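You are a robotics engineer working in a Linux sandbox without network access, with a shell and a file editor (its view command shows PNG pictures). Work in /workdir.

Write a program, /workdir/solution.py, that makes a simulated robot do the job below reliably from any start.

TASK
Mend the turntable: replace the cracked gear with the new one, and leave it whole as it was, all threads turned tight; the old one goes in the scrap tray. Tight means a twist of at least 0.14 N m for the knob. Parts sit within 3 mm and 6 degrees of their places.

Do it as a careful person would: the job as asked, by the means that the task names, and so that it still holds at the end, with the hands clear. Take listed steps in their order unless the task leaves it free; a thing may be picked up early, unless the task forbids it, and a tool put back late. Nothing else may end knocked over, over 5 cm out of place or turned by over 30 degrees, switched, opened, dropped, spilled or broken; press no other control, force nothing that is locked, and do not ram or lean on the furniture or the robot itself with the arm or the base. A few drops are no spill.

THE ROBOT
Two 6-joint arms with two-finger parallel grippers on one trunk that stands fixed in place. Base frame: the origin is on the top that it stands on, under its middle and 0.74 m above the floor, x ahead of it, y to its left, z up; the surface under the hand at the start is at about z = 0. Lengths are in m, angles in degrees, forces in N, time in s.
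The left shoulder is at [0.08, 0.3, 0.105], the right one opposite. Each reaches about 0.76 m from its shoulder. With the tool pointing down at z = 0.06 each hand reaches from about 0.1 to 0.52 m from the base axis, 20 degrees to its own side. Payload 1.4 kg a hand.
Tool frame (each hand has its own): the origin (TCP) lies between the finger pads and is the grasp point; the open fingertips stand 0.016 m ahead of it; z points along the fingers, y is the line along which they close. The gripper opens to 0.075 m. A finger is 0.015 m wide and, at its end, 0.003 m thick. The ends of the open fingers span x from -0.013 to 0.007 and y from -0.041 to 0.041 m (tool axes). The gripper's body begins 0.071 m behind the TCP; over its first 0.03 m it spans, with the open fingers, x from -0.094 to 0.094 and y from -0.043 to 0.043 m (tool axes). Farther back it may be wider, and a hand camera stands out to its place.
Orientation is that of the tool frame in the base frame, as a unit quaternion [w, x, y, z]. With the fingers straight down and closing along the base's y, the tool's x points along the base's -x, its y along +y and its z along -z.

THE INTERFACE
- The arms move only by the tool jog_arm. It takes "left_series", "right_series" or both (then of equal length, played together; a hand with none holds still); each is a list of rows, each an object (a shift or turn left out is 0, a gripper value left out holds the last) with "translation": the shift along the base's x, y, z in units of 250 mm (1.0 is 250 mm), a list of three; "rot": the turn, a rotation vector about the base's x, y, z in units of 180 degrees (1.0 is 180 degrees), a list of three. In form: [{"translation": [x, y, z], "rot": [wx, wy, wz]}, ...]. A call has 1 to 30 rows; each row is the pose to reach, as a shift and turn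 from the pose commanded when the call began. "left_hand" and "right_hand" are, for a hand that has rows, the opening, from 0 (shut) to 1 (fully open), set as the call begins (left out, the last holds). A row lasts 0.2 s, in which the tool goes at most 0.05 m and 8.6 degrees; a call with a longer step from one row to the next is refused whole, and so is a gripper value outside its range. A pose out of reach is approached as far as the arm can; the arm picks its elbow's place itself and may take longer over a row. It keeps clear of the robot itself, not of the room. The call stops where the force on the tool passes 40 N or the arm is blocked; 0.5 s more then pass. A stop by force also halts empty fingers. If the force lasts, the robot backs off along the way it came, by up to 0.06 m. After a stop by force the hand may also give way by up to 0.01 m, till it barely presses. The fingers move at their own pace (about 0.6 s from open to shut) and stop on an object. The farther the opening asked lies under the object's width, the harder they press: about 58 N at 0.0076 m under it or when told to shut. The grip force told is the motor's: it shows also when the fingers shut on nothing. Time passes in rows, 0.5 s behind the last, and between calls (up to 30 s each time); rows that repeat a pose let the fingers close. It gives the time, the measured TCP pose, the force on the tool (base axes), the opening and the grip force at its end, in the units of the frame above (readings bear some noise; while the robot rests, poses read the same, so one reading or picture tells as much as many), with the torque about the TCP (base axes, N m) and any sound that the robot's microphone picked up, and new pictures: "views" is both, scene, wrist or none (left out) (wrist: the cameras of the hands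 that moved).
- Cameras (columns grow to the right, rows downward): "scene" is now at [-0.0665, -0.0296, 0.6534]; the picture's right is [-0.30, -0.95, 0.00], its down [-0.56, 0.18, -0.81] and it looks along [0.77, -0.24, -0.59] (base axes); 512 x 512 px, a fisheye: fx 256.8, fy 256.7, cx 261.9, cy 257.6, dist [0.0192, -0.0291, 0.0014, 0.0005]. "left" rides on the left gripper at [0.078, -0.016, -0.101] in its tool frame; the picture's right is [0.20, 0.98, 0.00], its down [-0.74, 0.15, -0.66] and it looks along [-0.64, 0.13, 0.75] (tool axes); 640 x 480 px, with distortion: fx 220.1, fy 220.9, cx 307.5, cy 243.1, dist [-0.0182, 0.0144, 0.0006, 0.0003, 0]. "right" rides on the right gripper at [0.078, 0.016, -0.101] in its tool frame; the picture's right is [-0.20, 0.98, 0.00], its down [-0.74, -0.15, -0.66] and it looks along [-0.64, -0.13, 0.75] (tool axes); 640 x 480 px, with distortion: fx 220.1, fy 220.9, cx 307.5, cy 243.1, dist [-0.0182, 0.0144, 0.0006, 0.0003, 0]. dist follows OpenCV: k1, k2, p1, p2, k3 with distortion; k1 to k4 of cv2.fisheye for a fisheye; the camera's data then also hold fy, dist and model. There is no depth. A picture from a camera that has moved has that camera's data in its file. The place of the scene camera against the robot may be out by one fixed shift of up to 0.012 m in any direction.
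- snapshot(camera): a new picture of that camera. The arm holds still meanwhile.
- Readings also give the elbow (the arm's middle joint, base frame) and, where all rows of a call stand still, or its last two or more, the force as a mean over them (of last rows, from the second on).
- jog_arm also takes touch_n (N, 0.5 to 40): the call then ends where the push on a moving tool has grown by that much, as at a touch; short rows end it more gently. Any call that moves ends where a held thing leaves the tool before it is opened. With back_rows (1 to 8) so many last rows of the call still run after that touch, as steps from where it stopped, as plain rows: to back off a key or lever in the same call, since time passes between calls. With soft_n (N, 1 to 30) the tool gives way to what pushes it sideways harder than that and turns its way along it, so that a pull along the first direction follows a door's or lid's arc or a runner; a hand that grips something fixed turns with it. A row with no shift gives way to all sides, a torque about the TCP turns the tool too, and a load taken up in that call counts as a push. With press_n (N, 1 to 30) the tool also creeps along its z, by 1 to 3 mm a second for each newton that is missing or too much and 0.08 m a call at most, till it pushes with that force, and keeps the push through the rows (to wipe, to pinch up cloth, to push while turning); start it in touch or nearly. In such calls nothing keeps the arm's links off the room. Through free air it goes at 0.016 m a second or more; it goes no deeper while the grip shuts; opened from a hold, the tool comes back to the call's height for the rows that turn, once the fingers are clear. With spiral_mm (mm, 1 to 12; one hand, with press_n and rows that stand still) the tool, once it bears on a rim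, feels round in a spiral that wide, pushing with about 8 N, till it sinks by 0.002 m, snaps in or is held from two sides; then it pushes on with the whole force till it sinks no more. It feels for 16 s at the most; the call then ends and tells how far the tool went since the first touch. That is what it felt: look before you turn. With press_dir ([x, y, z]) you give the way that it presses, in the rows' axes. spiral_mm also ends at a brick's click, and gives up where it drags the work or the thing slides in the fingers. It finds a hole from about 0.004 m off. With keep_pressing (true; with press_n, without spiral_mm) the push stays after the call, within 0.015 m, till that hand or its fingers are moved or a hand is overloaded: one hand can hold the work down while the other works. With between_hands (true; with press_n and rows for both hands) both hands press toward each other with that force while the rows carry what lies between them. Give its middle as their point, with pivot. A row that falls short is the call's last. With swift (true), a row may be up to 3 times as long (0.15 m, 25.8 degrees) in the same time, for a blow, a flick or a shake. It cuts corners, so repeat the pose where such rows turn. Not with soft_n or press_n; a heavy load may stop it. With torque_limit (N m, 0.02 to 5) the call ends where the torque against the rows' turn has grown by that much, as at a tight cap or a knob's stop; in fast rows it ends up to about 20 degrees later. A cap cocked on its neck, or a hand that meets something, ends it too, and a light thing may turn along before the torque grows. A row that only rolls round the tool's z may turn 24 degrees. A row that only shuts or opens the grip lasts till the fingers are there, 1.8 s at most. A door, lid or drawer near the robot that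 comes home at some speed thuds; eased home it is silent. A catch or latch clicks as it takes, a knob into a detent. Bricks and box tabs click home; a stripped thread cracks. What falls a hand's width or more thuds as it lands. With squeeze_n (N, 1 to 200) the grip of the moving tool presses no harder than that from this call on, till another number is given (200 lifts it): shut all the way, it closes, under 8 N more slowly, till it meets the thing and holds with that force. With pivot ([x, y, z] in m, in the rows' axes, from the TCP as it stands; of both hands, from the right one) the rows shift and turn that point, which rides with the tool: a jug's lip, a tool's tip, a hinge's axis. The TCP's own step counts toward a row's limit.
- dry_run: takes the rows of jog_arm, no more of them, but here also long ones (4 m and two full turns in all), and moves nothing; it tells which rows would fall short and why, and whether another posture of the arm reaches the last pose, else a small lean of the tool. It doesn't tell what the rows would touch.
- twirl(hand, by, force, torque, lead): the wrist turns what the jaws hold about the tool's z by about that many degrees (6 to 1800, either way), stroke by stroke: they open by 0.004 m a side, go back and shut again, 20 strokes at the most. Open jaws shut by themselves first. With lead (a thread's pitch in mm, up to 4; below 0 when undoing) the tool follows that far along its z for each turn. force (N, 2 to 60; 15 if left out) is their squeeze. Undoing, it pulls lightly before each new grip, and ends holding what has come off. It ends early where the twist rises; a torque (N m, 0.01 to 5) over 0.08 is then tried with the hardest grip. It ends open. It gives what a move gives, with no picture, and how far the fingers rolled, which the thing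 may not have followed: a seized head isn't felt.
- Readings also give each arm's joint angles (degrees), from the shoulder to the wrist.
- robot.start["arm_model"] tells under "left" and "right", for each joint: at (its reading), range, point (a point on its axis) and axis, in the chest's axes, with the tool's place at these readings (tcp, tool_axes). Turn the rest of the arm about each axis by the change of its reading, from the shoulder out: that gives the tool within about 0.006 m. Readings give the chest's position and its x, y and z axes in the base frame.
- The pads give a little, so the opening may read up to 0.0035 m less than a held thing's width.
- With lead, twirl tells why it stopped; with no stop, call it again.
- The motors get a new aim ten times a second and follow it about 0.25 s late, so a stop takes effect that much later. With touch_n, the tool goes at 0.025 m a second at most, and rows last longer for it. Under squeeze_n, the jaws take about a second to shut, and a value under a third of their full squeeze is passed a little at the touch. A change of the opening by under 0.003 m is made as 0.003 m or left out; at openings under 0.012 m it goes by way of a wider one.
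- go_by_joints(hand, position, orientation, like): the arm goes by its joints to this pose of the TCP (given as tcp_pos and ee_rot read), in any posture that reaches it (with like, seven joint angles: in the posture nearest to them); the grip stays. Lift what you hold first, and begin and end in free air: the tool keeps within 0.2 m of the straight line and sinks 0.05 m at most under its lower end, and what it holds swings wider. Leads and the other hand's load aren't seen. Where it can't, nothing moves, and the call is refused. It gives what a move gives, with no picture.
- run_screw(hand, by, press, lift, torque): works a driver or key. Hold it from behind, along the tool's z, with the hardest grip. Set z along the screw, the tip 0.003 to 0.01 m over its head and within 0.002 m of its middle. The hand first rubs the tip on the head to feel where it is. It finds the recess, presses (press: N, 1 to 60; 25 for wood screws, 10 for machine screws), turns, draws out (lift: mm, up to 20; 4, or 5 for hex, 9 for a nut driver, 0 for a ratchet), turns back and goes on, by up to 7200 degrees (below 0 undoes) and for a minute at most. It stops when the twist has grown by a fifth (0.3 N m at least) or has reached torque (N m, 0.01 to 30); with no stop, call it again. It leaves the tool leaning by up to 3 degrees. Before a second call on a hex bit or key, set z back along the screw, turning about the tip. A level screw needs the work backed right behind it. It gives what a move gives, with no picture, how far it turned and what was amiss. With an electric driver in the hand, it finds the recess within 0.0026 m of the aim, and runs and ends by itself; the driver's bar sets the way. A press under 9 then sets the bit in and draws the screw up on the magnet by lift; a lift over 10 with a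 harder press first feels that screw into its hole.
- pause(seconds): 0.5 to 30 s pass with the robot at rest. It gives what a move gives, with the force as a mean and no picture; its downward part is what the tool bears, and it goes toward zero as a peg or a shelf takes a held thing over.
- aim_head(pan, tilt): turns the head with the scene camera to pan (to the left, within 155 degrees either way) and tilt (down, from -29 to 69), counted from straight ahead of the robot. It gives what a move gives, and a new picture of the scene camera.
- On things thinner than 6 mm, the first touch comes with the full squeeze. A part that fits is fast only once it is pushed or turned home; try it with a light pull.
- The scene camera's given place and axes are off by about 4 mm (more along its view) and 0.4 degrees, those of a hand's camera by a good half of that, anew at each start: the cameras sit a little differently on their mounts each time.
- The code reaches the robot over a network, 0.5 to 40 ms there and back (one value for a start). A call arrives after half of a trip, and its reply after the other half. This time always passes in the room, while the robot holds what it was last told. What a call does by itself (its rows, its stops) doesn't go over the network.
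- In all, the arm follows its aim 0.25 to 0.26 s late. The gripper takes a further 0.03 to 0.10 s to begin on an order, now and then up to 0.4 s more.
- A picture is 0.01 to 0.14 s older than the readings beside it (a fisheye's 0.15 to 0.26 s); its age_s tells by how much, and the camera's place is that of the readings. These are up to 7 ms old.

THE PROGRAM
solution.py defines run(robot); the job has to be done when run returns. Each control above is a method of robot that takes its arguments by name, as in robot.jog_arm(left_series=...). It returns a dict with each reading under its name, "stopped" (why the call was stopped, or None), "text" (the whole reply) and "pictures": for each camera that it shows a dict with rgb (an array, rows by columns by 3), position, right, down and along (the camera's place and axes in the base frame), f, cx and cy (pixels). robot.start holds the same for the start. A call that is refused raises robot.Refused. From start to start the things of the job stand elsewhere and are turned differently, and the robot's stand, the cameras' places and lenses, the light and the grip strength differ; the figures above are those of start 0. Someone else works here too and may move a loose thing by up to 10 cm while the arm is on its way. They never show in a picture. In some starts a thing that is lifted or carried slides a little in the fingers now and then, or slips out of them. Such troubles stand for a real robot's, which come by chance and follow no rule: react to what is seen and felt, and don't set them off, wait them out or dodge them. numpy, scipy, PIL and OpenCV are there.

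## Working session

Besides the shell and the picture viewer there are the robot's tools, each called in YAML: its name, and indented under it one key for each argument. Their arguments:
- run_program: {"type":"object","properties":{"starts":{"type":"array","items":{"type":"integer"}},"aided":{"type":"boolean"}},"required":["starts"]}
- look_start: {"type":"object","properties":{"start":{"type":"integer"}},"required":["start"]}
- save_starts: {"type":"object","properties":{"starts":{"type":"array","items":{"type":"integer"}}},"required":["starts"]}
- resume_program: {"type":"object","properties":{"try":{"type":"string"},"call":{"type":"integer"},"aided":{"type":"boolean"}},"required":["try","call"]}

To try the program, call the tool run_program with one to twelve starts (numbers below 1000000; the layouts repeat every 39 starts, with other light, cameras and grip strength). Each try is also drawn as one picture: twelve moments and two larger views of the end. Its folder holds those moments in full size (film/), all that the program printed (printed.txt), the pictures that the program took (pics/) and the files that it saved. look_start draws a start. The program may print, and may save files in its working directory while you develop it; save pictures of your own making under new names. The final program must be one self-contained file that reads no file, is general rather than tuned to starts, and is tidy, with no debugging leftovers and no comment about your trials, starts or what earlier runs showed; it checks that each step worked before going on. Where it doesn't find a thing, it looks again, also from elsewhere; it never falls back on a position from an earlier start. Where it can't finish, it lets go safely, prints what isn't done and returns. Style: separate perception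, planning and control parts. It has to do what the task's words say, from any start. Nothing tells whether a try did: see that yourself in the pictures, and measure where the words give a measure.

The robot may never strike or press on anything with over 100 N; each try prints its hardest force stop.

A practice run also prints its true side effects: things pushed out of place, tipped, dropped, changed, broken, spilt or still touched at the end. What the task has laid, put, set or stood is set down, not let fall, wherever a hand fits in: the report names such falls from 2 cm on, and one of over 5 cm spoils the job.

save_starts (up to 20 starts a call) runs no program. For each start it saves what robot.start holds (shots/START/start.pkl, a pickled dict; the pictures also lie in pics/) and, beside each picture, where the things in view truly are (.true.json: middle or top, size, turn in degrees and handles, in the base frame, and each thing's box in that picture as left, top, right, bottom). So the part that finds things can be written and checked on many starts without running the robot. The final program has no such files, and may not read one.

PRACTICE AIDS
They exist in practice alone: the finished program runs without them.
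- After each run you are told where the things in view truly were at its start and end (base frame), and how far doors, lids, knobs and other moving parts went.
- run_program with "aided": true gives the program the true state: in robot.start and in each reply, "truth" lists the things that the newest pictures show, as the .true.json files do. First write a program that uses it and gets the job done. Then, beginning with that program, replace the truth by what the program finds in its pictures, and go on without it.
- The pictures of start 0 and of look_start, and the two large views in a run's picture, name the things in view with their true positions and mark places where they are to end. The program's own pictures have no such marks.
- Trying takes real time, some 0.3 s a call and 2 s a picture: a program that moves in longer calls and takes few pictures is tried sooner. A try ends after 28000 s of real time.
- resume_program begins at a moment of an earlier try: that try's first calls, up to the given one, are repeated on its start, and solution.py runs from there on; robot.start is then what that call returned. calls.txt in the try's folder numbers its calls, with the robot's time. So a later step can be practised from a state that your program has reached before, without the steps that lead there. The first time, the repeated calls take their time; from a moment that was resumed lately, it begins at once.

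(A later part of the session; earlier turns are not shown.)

```bash
cd /workdir; awk '/STEP fit the platter/{f=1} /STEP start/{f=0} f' runs/021_start10/dev.txt | awk '/grip/{g=1} g' | cut -c1-125 | head -36; grep housing runs/021_start10/dev.txt | head -1 | cut -c1-100;  awk '/STEP start/{f=1} /STEP turn/{f=0} f' runs/021_start9/dev.txt | grep -E 'grip|touch_n|swift' | cut -c1-125; grep housing runs/021_start9/dev.txt | head -1 | cut -c1-100
```

```text
> grip platter True [0.6 0.4 24.1 | -5.9 -0.6 -0.3] at [282.0 -159.2 112.0 | 44.8 -0.5 -0.2] ([0.27, -0.155, 0.122], -44.0, 1
  #187 234.5s series=6 [266.5 -165.5 124.8 | 40.0 3.8 2.1] F [1.6, 1.4, 0.2] Mz 0.02 w 38.9 53.8
  #188 236.2s series=6 [268.0 -163.1 124.7 | 40.3 3.3 2.1] F [0.9, 0.1, 1.9] Mz 0.04 w 38.9 54.1
  #189 238.0s series=11 touch_n=12 [267.0 -163.6 112.3 | 40.3 3.4 2.1] F [-3.5, -3.5, 1.0] Mz 0.0 w 38.9 53.5 stopped in row 
  #190 242.9s series=22 [266.6 -163.0 111.8 | 39.2 3.2 2.0] F [-1.4, -0.9, 11.1] Mz -0.13 w 38.9 53.9
  #191 243.8s series=2 [266.7 -163.5 112.3 | 39.6 3.3 2.0] F [-4.3, -2.8, 0.1] Mz -0.04 w 38.9 53.6
  #192 244.9s series=8 touch_n=14 [266.5 -163.3 112.2 | 39.8 3.2 2.0] F [-4.1, -3.3, 0.5] Mz -0.03 w 38.9 53.8 stopped in row
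  #193 249.8s series=22 [266.5 -163.3 112.0 | 39.2 3.3 2.0] F [2.4, 1.4, 11.3] Mz -0.05 w 38.9 53.1
  #194 250.7s series=2 [266.5 -163.2 112.4 | 39.7 3.3 2.0] F [-3.2, -4.7, -0.6] Mz -0.08 w 38.9 53.5
  #195 251.8s series=8 touch_n=14 [266.6 -163.3 112.4 | 39.7 3.3 2.0] F [-3.3, -3.0, -0.1] Mz -0.05 w 38.9 53.8 stopped in ro
  #196 256.7s series=22 [266.5 -163.0 111.7 | 39.2 3.2 1.9] F [0.5, -0.4, 11.2] Mz -0.08 w 38.9 53.8
  #197 257.6s series=2 [266.6 -163.0 112.2 | 39.5 3.3 2.0] F [-2.3, -2.5, 2.8] Mz -0.05 w 38.9 53.9
  #198 258.8s series=8 touch_n=14 [266.7 -163.1 112.4 | 39.6 3.1 2.0] F [-3.1, -3.7, 0.3] Mz -0.02 w 38.9 54.1 stopped in row
  #199 263.6s series=22 [266.6 -163.0 111.9 | 39.1 3.3 2.0] F [-0.4, -1.7, 10.7] Mz -0.08 w 38.9 53.9
  #200 264.6s series=2 [267.0 -163.1 112.5 | 39.5 3.5 2.1] F [1.3, 1.1, 4.4] Mz -0.05 w 38.9 53.4
  #201 265.8s series=8 touch_n=14 [266.8 -163.3 112.3 | 39.6 3.0 2.1] F [-3.7, -3.5, 0.7] Mz -0.02 w 38.9 53.5 stopped in row
  #202 270.7s series=22 [266.5 -163.1 111.8 | 39.2 3.3 1.9] F [-2.5, -1.5, 10.0] Mz -0.1 w 38.9 54.0
  #203 271.6s series=2 [266.8 -163.2 112.3 | 39.6 3.5 2.0] F [-3.8, -2.5, 2.0] Mz -0.06 w 38.9 53.4
  #204 272.7s series=8 touch_n=14 [266.8 -163.3 112.3 | 39.6 3.5 2.0] F [-4.2, -3.2, 0.0] Mz -0.01 w 38.9 53.8 stopped in row
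>> SETBACK 204 the platter didn't go down the spindle
  #205 274.1s series=4 [269.9 -161.2 130.7 | 39.7 2.6 1.9] F [-2.9, -2.4, -4.0] Mz -0.04 w 38.9 53.7
>> STEP fit the platter 205 274s
>> CHECKPOINT 205 7
  #206 275.6s series=5 [272.7 -159.8 159.8 | 39.8 2.1 1.9] F [-4.2, -2.9, -4.1] Mz -0.06 w 38.9 53.9
  #207 276.8s series=3 [267.9 -163.3 139.8 | 40.3 3.6 2.1] F [4.5, 3.7, 2.1] Mz -0.06 w 38.9 53.9
> grip platter True [0.8 0.5 24.1 | -5.9 -0.8 -0.2] at [278.2 -161.5 115.1 | 44.0 0.2 -0.2] ([0.266, -0.158, 0.125], -45.0, 0
  #209 278.6s series=6 [269.3 -163.7 123.8 | 40.5 3.3 2.2] F [1.3, 1.3, 0.7] Mz -0.01 w 38.9 53.9
  #210 280.3s series=6 [268.4 -163.6 122.8 | 40.6 3.3 2.2] F [3.3, 2.2, 1.2] Mz -0.03 w 38.9 53.6
  #211 283.2s series=11 touch_n=12 [267.9 -163.3 90.8 | 40.4 3.1 2.2] F [-0.3, 0.6, 1.7] Mz 0.04 w 38.9 53.7 stopped in row 1
  #212 284.1s series=1 hand=0.747 [267.9 -163.3 90.8 | 40.4 3.1 2.2] F [-1.0, 0.2, -0.4] Mz -0.01 w 55.8 0.1
  #213 285.2s series=3 [270.2 -162.0 128.8 | 40.6 2.9 2.3] F [0.4, 0.2, -2.5] Mz 0.02 w 55.8 0.1
> measure platter True [278.1 -161.6 66.7 | 44.3 0.3 0.0] ([0.266, -0.158, 0.077], -45.0, 0)
> knob [91.6 -112.2 3.1 | 35.1 0.3 0.1] platt [278.1 -161.6 66.7 | 44.3 0.3 0.0] crack [424.8 -308.1 3.7 | -38.8 0.2 0.1] new
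> knob [279.1 -161.0 88.0 | 0.0 0.0 0.0] platt [279.1 -161.0 66.0 | 44.0 0.0 0.0] crack None new g [
> grip knob True [1.7 0.1 22.1 | 0.2 0.3 0.2] at [283.9 -107.3 113.2 | 130.3 0.0 -0.5] ([0.279, -0.098, 0.123], 39.0, 1)
  #269 361.3s series=4 touch_n=8 [275.2 -104.5 115.1 | 130.4 -1.4 0.9] F [-3.5, -4.3, -2.4] Mz 0.01 w 28.2 52.2 stopped in ro
  #270 364.2s series=11 swift=True [275.3 -101.2 116.7 | -49.2 1.6 -0.9] F [3.8, 1.3, 4.2] Mz 0.08 w 28.2 51.5
  #273 368.8s series=10 swift=True [275.0 -101.1 124.6 | 128.1 -1.7 1.7] F [3.7, 4.6, 2.1] Mz -0.05 w 28.2 51.7
  #278 376.8s series=4 touch_n=8 [274.8 -104.2 115.2 | 130.1 -1.2 1.0] F [-4.2, -3.2, -1.7] Mz 0.01 w 28.2 52.3 stopped in ro
  #279 379.6s series=11 swift=True [277.0 -105.2 116.9 | -49.2 1.6 -1.2] F [2.8, 3.5, 4.6] Mz 0.07 w 28.2 51.7
  #282 384.1s series=10 swift=True [276.2 -104.8 125.4 | 127.9 -1.3 1.4] F [3.8, 3.1, 1.6] Mz -0.04 w 28.2 51.6
  #286 390.4s series=4 touch_n=8 [277.2 -103.2 115.2 | 130.3 -1.6 1.1] F [-4.6, -3.8, -2.6] Mz 0.03 w 28.2 51.7 stopped in ro
  #287 393.2s series=11 swift=True [277.4 -100.4 116.6 | -49.0 1.4 -1.0] F [1.3, 0.6, 1.8] Mz 0.05 w 28.2 51.9
  #290 397.7s series=10 swift=True [275.0 -102.1 124.7 | 128.0 -1.3 1.5] F [3.4, 4.2, 1.4] Mz -0.04 w 28.2 51.7
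  #293 402.3s series=4 touch_n=8 [274.7 -102.1 115.4 | 130.8 -1.4 0.9] F [-2.9, -3.0, -1.6] Mz 0.02 w 28.2 51.4 stopped in ro
  #294 405.0s series=11 swift=True [275.3 -100.9 117.1 | -49.3 1.1 -1.5] F [3.3, 2.1, 4.6] Mz 0.11 w 28.2 51.3
  #297 409.6s series=10 swift=True [274.3 -100.3 125.1 | 128.0 -1.8 1.5] F [3.2, 3.2, 1.3] Mz -0.05 w 28.2 52.2
  #302 417.6s series=5 touch_n=8 [273.0 -104.0 115.7 | 129.7 -1.6 1.1] F [-3.9, -3.3, -0.7] Mz -0.02 w 28.2 52.5 stopped in r
  #303 420.2s series=10 swift=True [273.0 -104.8 117.0 | -48.6 1.9 -1.0] F [2.8, 1.4, 5.4] Mz 0.08 w 28.2 52.0
  #306 424.7s series=10 swift=True [272.6 -104.5 124.2 | 128.4 -1.3 1.8] F [-0.5, -1.8, -1.8] Mz -0.02 w 28.2 52.0
  #311 432.8s series=4 touch_n=8 [276.8 -106.3 113.8 | 130.2 -1.3 0.8] F [-3.1, -3.9, -1.0] Mz -0.03 w 28.2 51.9 stopped in r
  #312 435.6s series=11 swift=True [277.7 -101.8 114.9 | -48.5 2.2 0.5] F [1.1, 3.5, 2.3] Mz 0.08 w 28.2 52.3
> knob [281.0 -106.0 88.0 | 0.0 0.0 0.0] platt [281.0 -106.0 66.0 | -0.8 0.0 0.0] crack None new g [
```

```bash
cd /workdir && wc -l src/*.py tools/* && cat src/10_head.py src/20_geom.py
```

```text
    46 src/10_head.py
   122 src/20_geom.py
    77 src/30_camera.py
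    72 src/32_pattern.py
   155 src/34_find.py
    53 src/40_work.py
    88 src/50_arm.py
   129 src/55_plan.py
   116 src/60_control.py
   181 src/70_handler.py
   300 src/80_task.py
  1233 tools/cal.pkl
    30 tools/cam.py
    55 tools/dev.py
     6 tools/ed.py
    31 tools/errfit.py
    39 tools/kin.py
    17 tools/lint.py
     4 tools/mk.sh
    61 tools/off.py
    26 tools/pat.py
    67 tools/plat.py
     3 tools/rep.sh
    18 tools/sheet.py
    13 tools/summary.py
    18 tools/x1.py
    12 tools/x2.py
    88 tools/x3.py
    20 tools/x4.py
    84 tools/x5.py
    29 tools/x6.py
    23 tools/x7.py
    33 tools/xlib.py
  3249 total
"""Replace the cracked gear of the marker turntable.

Lengths are in metres and angles in degrees. A part's frame lies in the middle of its underside, z up.
"""
from contextlib import suppress
from dataclasses import dataclass
from functools import cached_property, lru_cache
from itertools import chain

import cv2
import numpy as np
from scipy import ndimage
from scipy.optimize import least_squares
from scipy.spatial.transform import Rotation


@dataclass(frozen=True)
class Kind:
    """The measures of a round part."""
    radius: float
    height: float
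    face: float       # height of the plane by which the cameras find it
    held: float       # height of the tool's origin when it is gripped
    width: float      # between the fingers
    seat: float       # height of its underside on the turntable


KNOB = Kind(radius=0.015, height=0.021, face=0.0155, held=0.023, width=0.029, seat=0.088)
PLATTER = Kind(radius=0.072, height=0.021, face=0.0055, held=0.025, width=0.040, seat=0.066)
GEAR = Kind(radius=0.028, height=0.020, face=0.010, held=0.028, width=0.022, seat=0.046)

TEETH = 26
TOOTH_PITCH = 360 / TEETH
MARKER_RING, MARKER_SIDE = 0.0484, 0.0237
MARKER_CODES = (
    "01110 10010 10010 11101 10010", "10010 10010 00001 00001 10010",
    "11101 10010 10010 10010 11101", "00001 10010 00001 11101 11101",
    "01110 11101 10010 01110 00001", "10010 11101 00001 10010 00001",
    "11101 11101 10010 00001 00001", "00001 01110 00001 01110 10010")
SPINDLE_TOP, GEAR_TRAIN_TOP = 0.096, 0.056
THREAD_PITCH = 0.001
HOUSING = (0.070, 0.085, 0.036)    # half its length, half its width, its height
FLANGES = (0.035, 0.105, 0.005)
TRAY = (0.055, 0.050, 0.028)
TRAY_FLOOR = 0.004
FINGERTIP = 0.016


# ---------------------------------------------------------------- geometry

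UP = np.array([0.0, 0.0, 1.0])
FINGERS_DOWN = np.diag([-1.0, 1.0, -1.0])


def turn(vector):
    """Rotation matrix of a rotation vector given in degrees."""
    return cv2.Rodrigues(np.radians(np.asarray(vector, float)))[0]


def turn_vector(matrix):
    return np.degrees(Rotation.from_matrix(matrix).as_rotvec())


def wrap(angle, period=360.0):
    return (angle + period / 2) % period - period / 2


def direction(angle):
    """Level unit vectors at these headings."""
    a = np.radians(angle)
    return np.stack([np.cos(a), np.sin(a), 0 * a], -1)


def heading(vector):
    return float(np.degrees(np.arctan2(vector[1], vector[0])))


def at_height(point, z):
    return np.array([point[0], point[1], z], float)


class Pose:
    """A rigid frame: origin p and axes R."""

    def __init__(self, p=(0, 0, 0), R=None):
        self.p = np.array(p, float)
        self.R = np.eye(3) if R is None else np.array(R, float)

    def __matmul__(self, other):
        return Pose(self.p + self.R @ other.p, self.R @ other.R)

    def inverse(self):
        return Pose(-self.R.T @ self.p, self.R.T)

    def apply(self, points):
        return np.asarray(points, float) @ self.R.T + self.p

    def shifted(self, shift):
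        return Pose(self.p + shift, self.R)

    def turned(self, vector):
        return Pose(self.p, turn(vector) @ self.R)

    def towards(self, other, share):
        return Pose(self.p + share * (other.p - self.p),
                    turn(share * turn_vector(other.R @ self.R.T)) @ self.R)

    def angle(self, other):
        return float(np.linalg.norm(turn_vector(other.R @ self.R.T)))

    @property
    def yaw(self):
        return heading([self.R[0, 0] + self.R[1, 1], self.R[1, 0] - self.R[0, 1]])

    @property
    def tilt(self):
        return float(np.degrees(np.arccos(np.clip(self.R[2, 2], -1, 1))))


def level(point, yaw=0.0):
    return Pose(point, turn(UP * yaw))


def fingers_down(point, yaw, lean=0.0):
    """Tool pose with the camera looking along the heading yaw; lean tips the fingers that way."""
    return Pose(point, turn(UP * yaw) @ turn([0, -lean, 0]) @ FINGERS_DOWN)


def tool_yaw(tool):
    return Pose(R=tool.R @ FINGERS_DOWN).yaw


def gap(a, b):
    """Level distance between two points."""
    return float(np.hypot(a[0] - b[0], a[1] - b[1]))


def plane_grid(frame, half, step):
    """Points of a square grid in the x-y plane of a frame; rows follow x, columns y."""
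    n = int(round(half / step))
    x, y = np.mgrid[-n:n + 1, -n:n + 1] * step
    return frame.apply(np.stack([x, y, 0 * x], -1))


def cylinder(radius, *heights):
    """Points round the z axis at these heights."""
    return np.concatenate([direction(np.arange(0, 360, 10)) * radius + UP * z for z in heights])


@dataclass
class Solid:
    """An upright box, or a cylinder where only one half size is given, that reaches from the bench to a top."""
    pose: Pose
    half: tuple
    top: float
    wall: float = np.inf    # its thickness, if it is hollow

    def outside(self, points):
        """How far points lie outside its outline; negative within it."""
        x, y, _ = np.moveaxis((points - self.pose.p) @ turn(UP * self.pose.yaw), -1, 0)
        if len(self.half) == 1:
            return np.hypot(x, y) - self.half[0]
        x, y = np.abs(x) - self.half[0], np.abs(y) - self.half[1]
        return np.hypot(np.maximum(x, 0), np.maximum(y, 0)) + np.minimum(np.maximum(x, y), 0)

    def heights(self, points):
        outside = self.outside(points)
        return self.top * ((outside < 0) & (outside > -self.wall))
```

```bash
cd /workdir && cat src/70_handler.py
```

```text
class Handler:
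    """Finds, grips, carries and sets down the parts with one hand."""
    PLAY = 0.016    # how much wider than a part the fingers open

    def __init__(self, robot, side):
        self.robot = robot
        self.hand, self.idle_hand = Hand(robot, side), Hand(robot, "left" if side == "right" else "right")
        self.work = Workplace(self.hand.model.foot)
        self.planner = Planner(self.hand.model, self.work)
        self.scene_shift = np.zeros(3)
        self.load = self.grip = None

    def look(self):
        view = self.hand.look()
        self.work.learn(view)
        return view

    def overlook(self):
        view = View(self.robot.snapshot(camera="scene")["pictures"]["scene"])
        view.pose = view.told.shifted(self.scene_shift)
        for hand in (self.hand, self.idle_hand):
            for limb in hand.model.limbs(hand.joints):
                view.hide(limb)
        self.work.learn(view)
        return view

    def outline(self):
        if self.load:
            return np.r_[hand_outline(self.hand.width), self.grip.apply(part_outline(self.load.kind))]
        return hand_outline(self.hand.opening)

    def route(self, goal):
        return self.planner.route(self.hand.tool, goal, np.r_[self.outline(), hand_outline(0)], self.load)

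    def travel(self, goal):
        self.hand.glide(self.route(goal), pace=0.02 if self.load else 0.03)
        self.check_load()

    def go_over(self, stances, least):
        """Travel to above the first stance that the arm can take, and return that stance."""
        for stance in stances[:12]:
            above = self.planner.over(stance, np.r_[self.outline(), hand_outline(0)], self.load, least)
            if self.hand.can_follow(self.route(above) + [stance]):
                self.travel(above)
                return stance
        return None

    def rise(self, least=0.03):
        """Go straight up till hand and load are clear of everything."""
        tool = self.hand.tool
        above = self.planner.over(tool, np.r_[self.outline(), hand_outline(0)], self.load, least)
        self.hand.glide([tool.towards(above, share) for share in (0.25, 0.5, 0.75, 1)], pace=0.008 if self.load else 0.02)
        self.check_load()

    def lookouts(self):
        """Bring the hand to one place after another, from which the cameras see different parts of the bench."""
        for azimuth in (0, -35, 35, 70, -70):
            post = fingers_down(at_height(self.work.foot + direction(azimuth) * 0.24, 0.14), azimuth)
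            if self.hand.can_follow(self.route(post)):
                self.travel(post)
                yield

    def guesses(self, part):
        """Places where a part that isn't where it was last seen may be, one after another."""
        last, tried = part.pose.p if part.pose else self.work.foot, []
        for _ in chain([None], self.lookouts()):
            spots = part.spot(self.overlook(), self.work.foot, 0.55) + part.spot(self.look(), self.hand.tool.p * [1, 1, 0], 0.25)
            spots = [spot for spot in spots if gap(spot.p, last) < 0.25 or not part.pose]
            for spot in spots[:3]:
                if all(gap(spot.p, other) > 0.02 for other in tried):
                    tried.append(spot.p)
                    yield spot

    def measure(self, part, search):
        pose = part.find(self.look(), self.work.resting_frames(part), search)
        part.pose = pose or part.pose
        return pose is not None

    def reach_for(self, part, roll_cost=least_roll):
        """Bring the open fingers round a part, following it if it has been moved."""
        self.hand.set_fingers(part.kind.width + self.PLAY)
        guesses = self.guesses(part)
        for _ in range(14):
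            expected = part.pose
            stance = self.go_over(self.planner.grasps(part, self.outline(), roll_cost), 0.04)
            if not (stance and self.measure(part, 0.12)):
                part.pose = next(guesses, None) or expected
                if part.pose is expected:
                    break
                continue
            if np.linalg.norm(part.pose.p - expected.p) > 0.01 or abs(part.pose.tilt - expected.tilt) > 3:
                continue
            stance, expected = stance.shifted(part.pose.p - expected.p), part.pose
            self.hand.glide([stance.shifted(UP * 0.015)], pace=0.015)
            if self.measure(part, 0.015) and np.linalg.norm(part.pose.p - expected.p) < 0.004:
                return self.hand.settle(stance.shifted(part.pose.p - expected.p), 0.0013)
            self.rise()
        raise Setback(f"the {part.name} was not found at rest within reach")

    def holds(self, part):
        return -0.005 < self.hand.width - part.kind.width < 0.003

    def close_on(self, part):
        self.hand.set_fingers(0)
        if not self.holds(part):
            raise Setback(f"the fingers missed the {part.name}")

    def pick(self, part, roll_cost=least_roll):
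        """Have a part in the hand, clear of everything."""
        if not self.load:
            self.reach_for(part, roll_cost)
            self.close_on(part)
            self.take(part)
        self.rise()

    def take(self, part):
        """Count a part that the fingers have shut on as the load; they have drawn it into their middle."""
        self.load, self.grip = part, self.hand.tool.inverse() @ part.pose
        self.grip.p[1] = 0

    def check_load(self):
        if self.load:
            part = self.load
            part.pose = self.hand.tool @ self.grip
            if not self.holds(part):
                self.load = None
                raise Setback(f"the {part.name} slipped out of the fingers")

    def measure_grip(self):
        """See how the load sits in the fingers; returns the view, or None if the load can't be made out."""
        view, tool = self.look(), self.hand.tool
        pivot = tool @ Pose(UP * 0.01)
        frames = [pivot @ Pose(R=turn([0, pitch, 0])) @ pivot.inverse() @ tool @ self.grip for pitch in (0, -9, 9)]
        pose = self.load.find(view, frames[:1] if self.load.kind is KNOB else frames, 0.015)
        if pose:
            self.load.pose, self.grip = pose, tool.inverse() @ pose
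        return view if pose else None

    def release(self):
        part = self.load
        part.pose, self.load = self.hand.tool @ self.grip, None
        self.hand.set_fingers(part.kind.width + self.PLAY)
        self.rise(0.04)

    def set_down(self, stance):
        """Lower the load till it is felt to stand, and let it go."""
        self.hand.glide([stance.shifted(UP * 0.022)], pace=0.012)
        self.check_load()
        self.hand.correct(stance.shifted(UP * 0.018))
        touched = any(self.hand.lower(stance.p[2] - 0.008) and self.hand.tool.p[2] < stance.p[2] + 0.008
                      for _ in range(2))
        self.check_load()
        if not touched:
            self.rise()
            raise Setback(f"the {self.load.name} didn't come to stand where it should")
        self.release()

    def park(self, reserved=()):
        """Set the load down on a bare part of the bench."""
        part = self.load
        self.measure_grip()
        self.overlook()
        for point in self.planner.parking(part, reserved):
            stance = self.go_over(self.planner.set_downs(part, self.grip, self.outline(), point, False), 0.03)
            if stance:
                before = self.grip
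                self.measure_grip()
                self.set_down(stance @ before @ self.grip.inverse() if self.grip.angle(before) > 7 else stance)
                self.measure(part, 0.03)
                return
        raise Setback(f"there is no room to set the {part.name} down")

    def recover(self):
        """After a setback, open fingers that hold nothing and get clear."""
        with suppress(Setback):
            self.check_load()
        if not self.load:
            self.hand.set_fingers(min(max(self.hand.width + self.PLAY, 0.045), Hand.FULL_OPENING))
        self.rise(0.01)
```

```bash
cd /workdir && cat src/80_task.py
```

```text
# -------------------------------------------------------------------- task

def find_turntable(robot):
    """Rough pose of the platter on the turntable, looking round for it if need be."""
    for pan in (None, 0, -45, 45, -90, 90):
        reply = robot.start if pan is None else robot.aim_head(pan=pan, tilt=55)
        view = View(reply["pictures"]["scene"])
        score, platter = spot_platter(view, Pose([0.3, 0, PLATTER.seat]), 0.6)
        if score > 0.45 and spot_discs(view, Pose(at_height(platter.p, KNOB.seat)), 0.02, KNOB, "red", 0.4):
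            return platter
    return None


class Repair(Handler):
    """The steps of the job. Each can be begun again from whatever state a setback has left."""
    STROKE = 90    # the hand rolls this far to either side as it works the knob
    TIGHT = 0.4    # N m: the 0.14 that is asked, the friction in the reading and a margin

    def __init__(self, robot, platter):
        super().__init__(robot, "left" if platter.p[1] > 0 else "right")
        self.work.platter.pose = platter
        self.seats = {}
        self.strokes_off = self.strokes_on = 0

    @property
    def spindle(self):
        return self.work.housing.p

    @property
    def facing(self):
        return self.planner.azimuth(self.work.platter.pose.p if self.work.housing is None else self.spindle)

    def seated(self, part, play=0.003):
        seat = self.seats[part.kind]
        return np.linalg.norm(part.pose.p - seat.p) < play and part.pose.tilt < 4

    def calibrate(self):
        """Learn the errors of the arm's readings from views of the platter's markers."""
        hand, platter, facing = self.hand, self.work.platter, self.facing
        reach = min(0.28, gap(platter.pose.p, self.work.foot))
        azimuth = self.planner.azimuth(hand.tool.p)
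        hand.glide([fingers_down(at_height(self.work.foot + direction(azimuth) * reach, 0.155), azimuth)])
        sightings, views = [], []
        for out, z, roll, lean in ((0, 0.15, 0, 0), (0, 0.15, 70, 0), (0.02, 0.2, 0, 15), (0, 0.15, -70, 0),
                                   (0, 0.138, 0, 0)):
            point = at_height(platter.pose.p + direction(facing) * out, z)
            hand.follow([fingers_down(point, facing + roll, lean)])
            hand.nudge(np.zeros(3))
            view = hand.look()
            seen = platter.find(view, [platter.pose], 0.06)
            if seen:
                sightings.append((hand.joints, view.told, view.pose.inverse() @ seen))
                platter.pose = hand.model.calibrate(sightings, level(at_height(seen.p, PLATTER.seat), seen.yaw))
                views.append((hand.joints, view))
        if len(sightings) < 4:
            raise Setback("the platter's markers could not be made out")
        for joints, view in views:
            view.pose = hand.model.error(joints) @ view.told @ hand.model.mount_error
            self.work.learn(view)
        return [view for _, view in views]

    def survey(self):
        work = self.work
        aim = (work.platter.pose.p + work.foot + [0.2, 0, 0]) / 2
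        self.robot.aim_head(pan=heading(aim), tilt=60)
        first = self.overlook()
        score, rough = spot_platter(first, work.platter.pose, 0.04)
        views = self.calibrate()
        platter = work.platter.pose
        if score > 0.4:
            first.pose = first.pose.shifted(platter.p - rough.p)
            self.scene_shift = first.pose.p - first.told.p
        work.housing = level(at_height(platter.p, 0), housing_yaw(views, platter.p))
        work.knob.pose = level(at_height(platter.p, KNOB.seat))
        self.seats = {PLATTER: platter, KNOB: work.knob.pose}
        for _ in chain([None], self.lookouts()):
            for view in (self.overlook(), first):
                work.tray = work.tray or find_tray(view, work.foot, 0.55)
                work.new_gear.pose = work.new_gear.pose or next(iter(work.new_gear.spot(view, work.foot, 0.5)), None)
            if work.tray and work.new_gear.pose:
                return
        raise Setback("the scrap tray or the new gear is nowhere to be seen")

    def roll_to(self, roll, knob, rest=grip_pose(KNOB), turning=20, **options):
        """Roll the hand about the knob, whose underside is to be at this point; rest is the tool's pose on it."""
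        start = wrap(tool_yaw(self.hand.tool) - self.facing)
        path = [level(knob, self.facing + angle - tool_yaw(rest)) @ rest
                for angle in np.linspace(start, roll, int(abs(roll - start) / 15) + 2)[1:]]
        return self.hand.follow(path, turning=turning, swift=turning > 8, **options)

    def swing_back(self, roll, knob):
        self.hand.set_fingers(KNOB.width + self.PLAY)
        if not self.roll_to(roll, knob):
            raise Setback("the hand was stopped as it swung back")
        self.hand.aim = self.hand.aim.towards(self.hand.read, 0.3)

    def on_thread(self, strokes):
        """Where the knob's underside is when it lies so many strokes from its seat."""
        return self.seats[KNOB].p + UP * max(strokes, 0) * THREAD_PITCH / 2

    def comes_up(self):
        """Pull lightly on what the fingers hold, and go back down if it is fast."""
        z = self.hand.tool.p[2]
        self.hand.nudge(UP * 0.005, pace=0.006)
        if self.hand.tool.p[2] - z > 0.0025:
            return True
        self.hand.nudge(-UP * 0.005, pace=0.006)
        return False

    def unscrew(self):
        knob = self.work.knob
        self.reach_for(knob, lambda yaw, roll: abs(roll + self.STROKE) / 5)
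        for _ in range(30):
            self.close_on(knob)
            self.strokes_off += 1
            self.roll_to(self.STROKE, self.on_thread(self.strokes_off))
            if self.comes_up():
                knob.fast, knob.pose = False, self.hand.tool @ grip_pose(KNOB).inverse()
                return self.take(knob)
            self.swing_back(-self.STROKE, self.on_thread(self.strokes_off))
        raise Setback("the knob doesn't come off")

    def park_knob(self):
        self.pick(self.work.knob)
        self.park([Solid(Pose(point), (PLATTER.radius,), PLATTER.height)
                   for point in self.planner.parking(self.work.platter)[:1]])

    def park_platter(self):
        self.pick(self.work.platter)
        self.park()

    def grip_old_gear(self):
        """Grip the cracked gear, noting how its teeth lie for the new one to mesh as they do."""
        gear = self.work.old_gear
        gear.pose = level(at_height(self.spindle, GEAR.seat))
        self.reach_for(gear)
        self.seats[GEAR] = level(at_height(self.spindle, GEAR.seat), gear.pose.yaw)
        self.close_on(gear)
        self.take(gear)

    def scrap_gear(self):
        work, gear = self.work, self.work.old_gear
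        self.pick(gear)
        self.measure_grip()
        work.tray = find_tray(self.overlook(), work.tray.p, 0.15) or work.tray
        for _ in range(6):
            floor = work.tray.p + UP * TRAY_FLOOR
            stance = self.go_over(self.planner.set_downs(gear, self.grip, self.outline(), floor, True), 0.03)
            hidden = gear.pose.apply(cylinder(GEAR.radius + 0.002, 0, GEAR.height))
            tray = find_tray(self.look(), floor, 0.12, hidden) or find_tray(self.overlook(), work.foot, 0.55)
            work.tray = tray or work.tray
            if stance and tray and gap(tray.p, floor) < 0.008:
                break
        else:
            raise Setback("the scrap tray was not found at rest within reach")
        self.set_down(stance)
        self.measure(gear, 0.03)
        if Solid(work.tray, TRAY[:2], 0).outside(gear.pose.p) > -0.015 or gear.pose.p[2] > TRAY[2] / 2:
            raise Setback("the cracked gear doesn't lie in the tray")

    def hover(self, part, period):
        """Bring the load over the spindle, level and turned as its seat wants it; returns the tool's pose on the seat."""
        seat = self.seats[part.kind]

        def stance():
            rest = self.grip.inverse()
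            roll = wrap(seat.yaw + tool_yaw(rest) - self.facing, period) if period else self.STROKE
            return level(seat.p, self.facing + np.clip(roll, -105, 105) - tool_yaw(rest)) @ rest

        self.travel(stance().shifted(UP * (SPINDLE_TOP + 0.018 - seat.p[2])))
        self.measure_grip()
        return stance()

    def tries(self, part, stance):
        """Hold the load just over the stud, and then at places ever farther round it."""
        above = stance.shifted(UP * (SPINDLE_TOP + 0.003 - self.seats[part.kind].p[2]))
        for radius, angles in ((0, (0, 0)), (0.002, range(0, 360, 72)), (0.004, range(36, 360, 40))):
            for angle in angles:
                offset = direction(self.facing + angle) * radius
                self.hand.settle(above.shifted(offset), 0.0008)
                self.check_load()
                yield offset

    def slide_on(self, part, period):
        hand, stance = self.hand, self.hover(part, period)
        stud = SPINDLE_TOP - self.seats[part.kind].p[2]
        for _ in self.tries(part, stance):
            hand.lower(stance.p[2] - 0.004, 12)
            if hand.tool.p[2] - stance.p[2] < stud - 0.004:
                break
        for radius in (0.002, 0.003, 0.004, 0.003, 0.004):
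            self.check_load()
            if 0.003 < hand.tool.p[2] - stance.p[2] < stud - 0.004:
                hand.stir(radius, TOOTH_PITCH / 2)
                hand.lower(stance.p[2] - 0.004, 14)
        if hand.tool.p[2] - stance.p[2] > 0.003:
            raise Setback(f"the {part.name} didn't go down the spindle")
        self.release()
        if not (self.measure(part, 0.01) and self.seated(part)):
            raise Setback(f"the {part.name} doesn't sit in its place")

    def fit_gear(self):
        self.pick(self.work.new_gear)
        self.slide_on(self.work.new_gear, TOOTH_PITCH)

    def fit_platter(self):
        platter = self.work.platter
        turned = self.seats[PLATTER].yaw - self.facing
        self.pick(platter, lambda yaw, roll: abs(wrap(yaw - platter.pose.yaw + turned)) / 30)
        self.slide_on(platter, 360)

    def start_thread(self):
        """Give the knob a first stroke on the stud, and let it go only once it is felt to be fast."""
        hand, knob = self.hand, self.work.knob
        self.pick(knob)
        stance = self.hover(knob, None)
        for offset in self.tries(knob, stance):
            hand.lower(stance.p[2], 8)
            touch = at_height(self.spindle + offset, (hand.tool @ self.grip).p[2])
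            self.roll_to(-self.STROKE, touch - UP * 0.0015, self.grip.inverse())
            self.check_load()
            if not self.comes_up():
                self.strokes_on = 1
                self.load, knob.fast, knob.pose = None, True, level(self.on_thread(self.strokes_off - 1))
                return
            hand.nudge(UP * 0.006)
            self.roll_to(self.STROKE, touch + UP * 0.01, self.grip.inverse())
        raise Setback("the knob doesn't take its thread")

    def twist_home(self):
        """Turn on by small steps; tells whether the twist rose to that of a tight knob."""
        for _ in range(10):
            self.hand.nudge(np.zeros(3), -UP * 2)
            if self.hand.twist > self.TIGHT:
                return True
        return False

    def tighten(self):
        knob = self.work.knob
        if gap(self.hand.tool.p, self.spindle) > 0.004 or self.hand.tool.p[2] > SPINDLE_TOP + KNOB.held + 0.004:
            self.reach_for(knob, lambda yaw, roll: abs(roll - self.STROKE) / 5)
        for _ in range(self.strokes_off + 8):
            left = self.strokes_off - self.strokes_on
            self.swing_back(self.STROKE, self.on_thread(left))
            self.close_on(knob)
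            self.strokes_on += 1
            if not self.roll_to(-self.STROKE, self.on_thread(left - 1), turning=20 if left > 4 else 8,
                                torque_limit=0.3 if left > 4 else 0.2) and self.twist_home():
                self.hand.set_fingers(KNOB.width + self.PLAY)
                knob.pose = level(self.on_thread(0))
                return self.rise(0.04)
        raise Setback("the knob doesn't get tight")

    def check(self):
        for part in (self.work.platter, self.work.knob):
            if not (self.measure(part, 0.01) and self.seated(part)):
                raise Setback(f"the {part.name} doesn't sit in its place")

    def steps(self):
        return [("survey the bench", self.survey), ("unscrew the knob", self.unscrew),
                ("put the knob aside", self.park_knob), ("put the platter aside", self.park_platter),
                ("grip the cracked gear", self.grip_old_gear), ("put the cracked gear in the scrap tray", self.scrap_gear),
                ("fit the new gear", self.fit_gear), ("fit the platter", self.fit_platter),
                ("start the knob on its thread", self.start_thread), ("turn the knob tight", self.tighten),
                ("check the turntable", self.check)]

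    def attempt(self, name, step):
        """Try a step several times; tells whether it came off."""
        for _ in range(6):
            try:
                step()
                return True
            except (Setback, self.robot.Refused) as setback:
                print(f"Trouble at '{name}': {setback}.")
            with suppress(Setback, self.robot.Refused):
                self.recover()
        return False

    def withdraw(self):
        """Put down whatever is still held, and take the hand away from the work."""
        if self.load:
            self.attempt("put down what is held", lambda: self.load and self.park())
        with suppress(Setback, self.robot.Refused):
            self.rise()
            next(self.lookouts(), None)


def run(robot):
    platter = find_turntable(robot)
    if platter is None:
        print("Nothing is done: the turntable is nowhere to be seen.")
        return
    repair = Repair(robot, platter)
    steps = repair.steps()
    while steps and repair.attempt(*steps[0]):
        del steps[0]
    repair.withdraw()
    print("Not done: " + ", ".join(name for name, _ in steps) + "." if steps else "The turntable is mended.")
```

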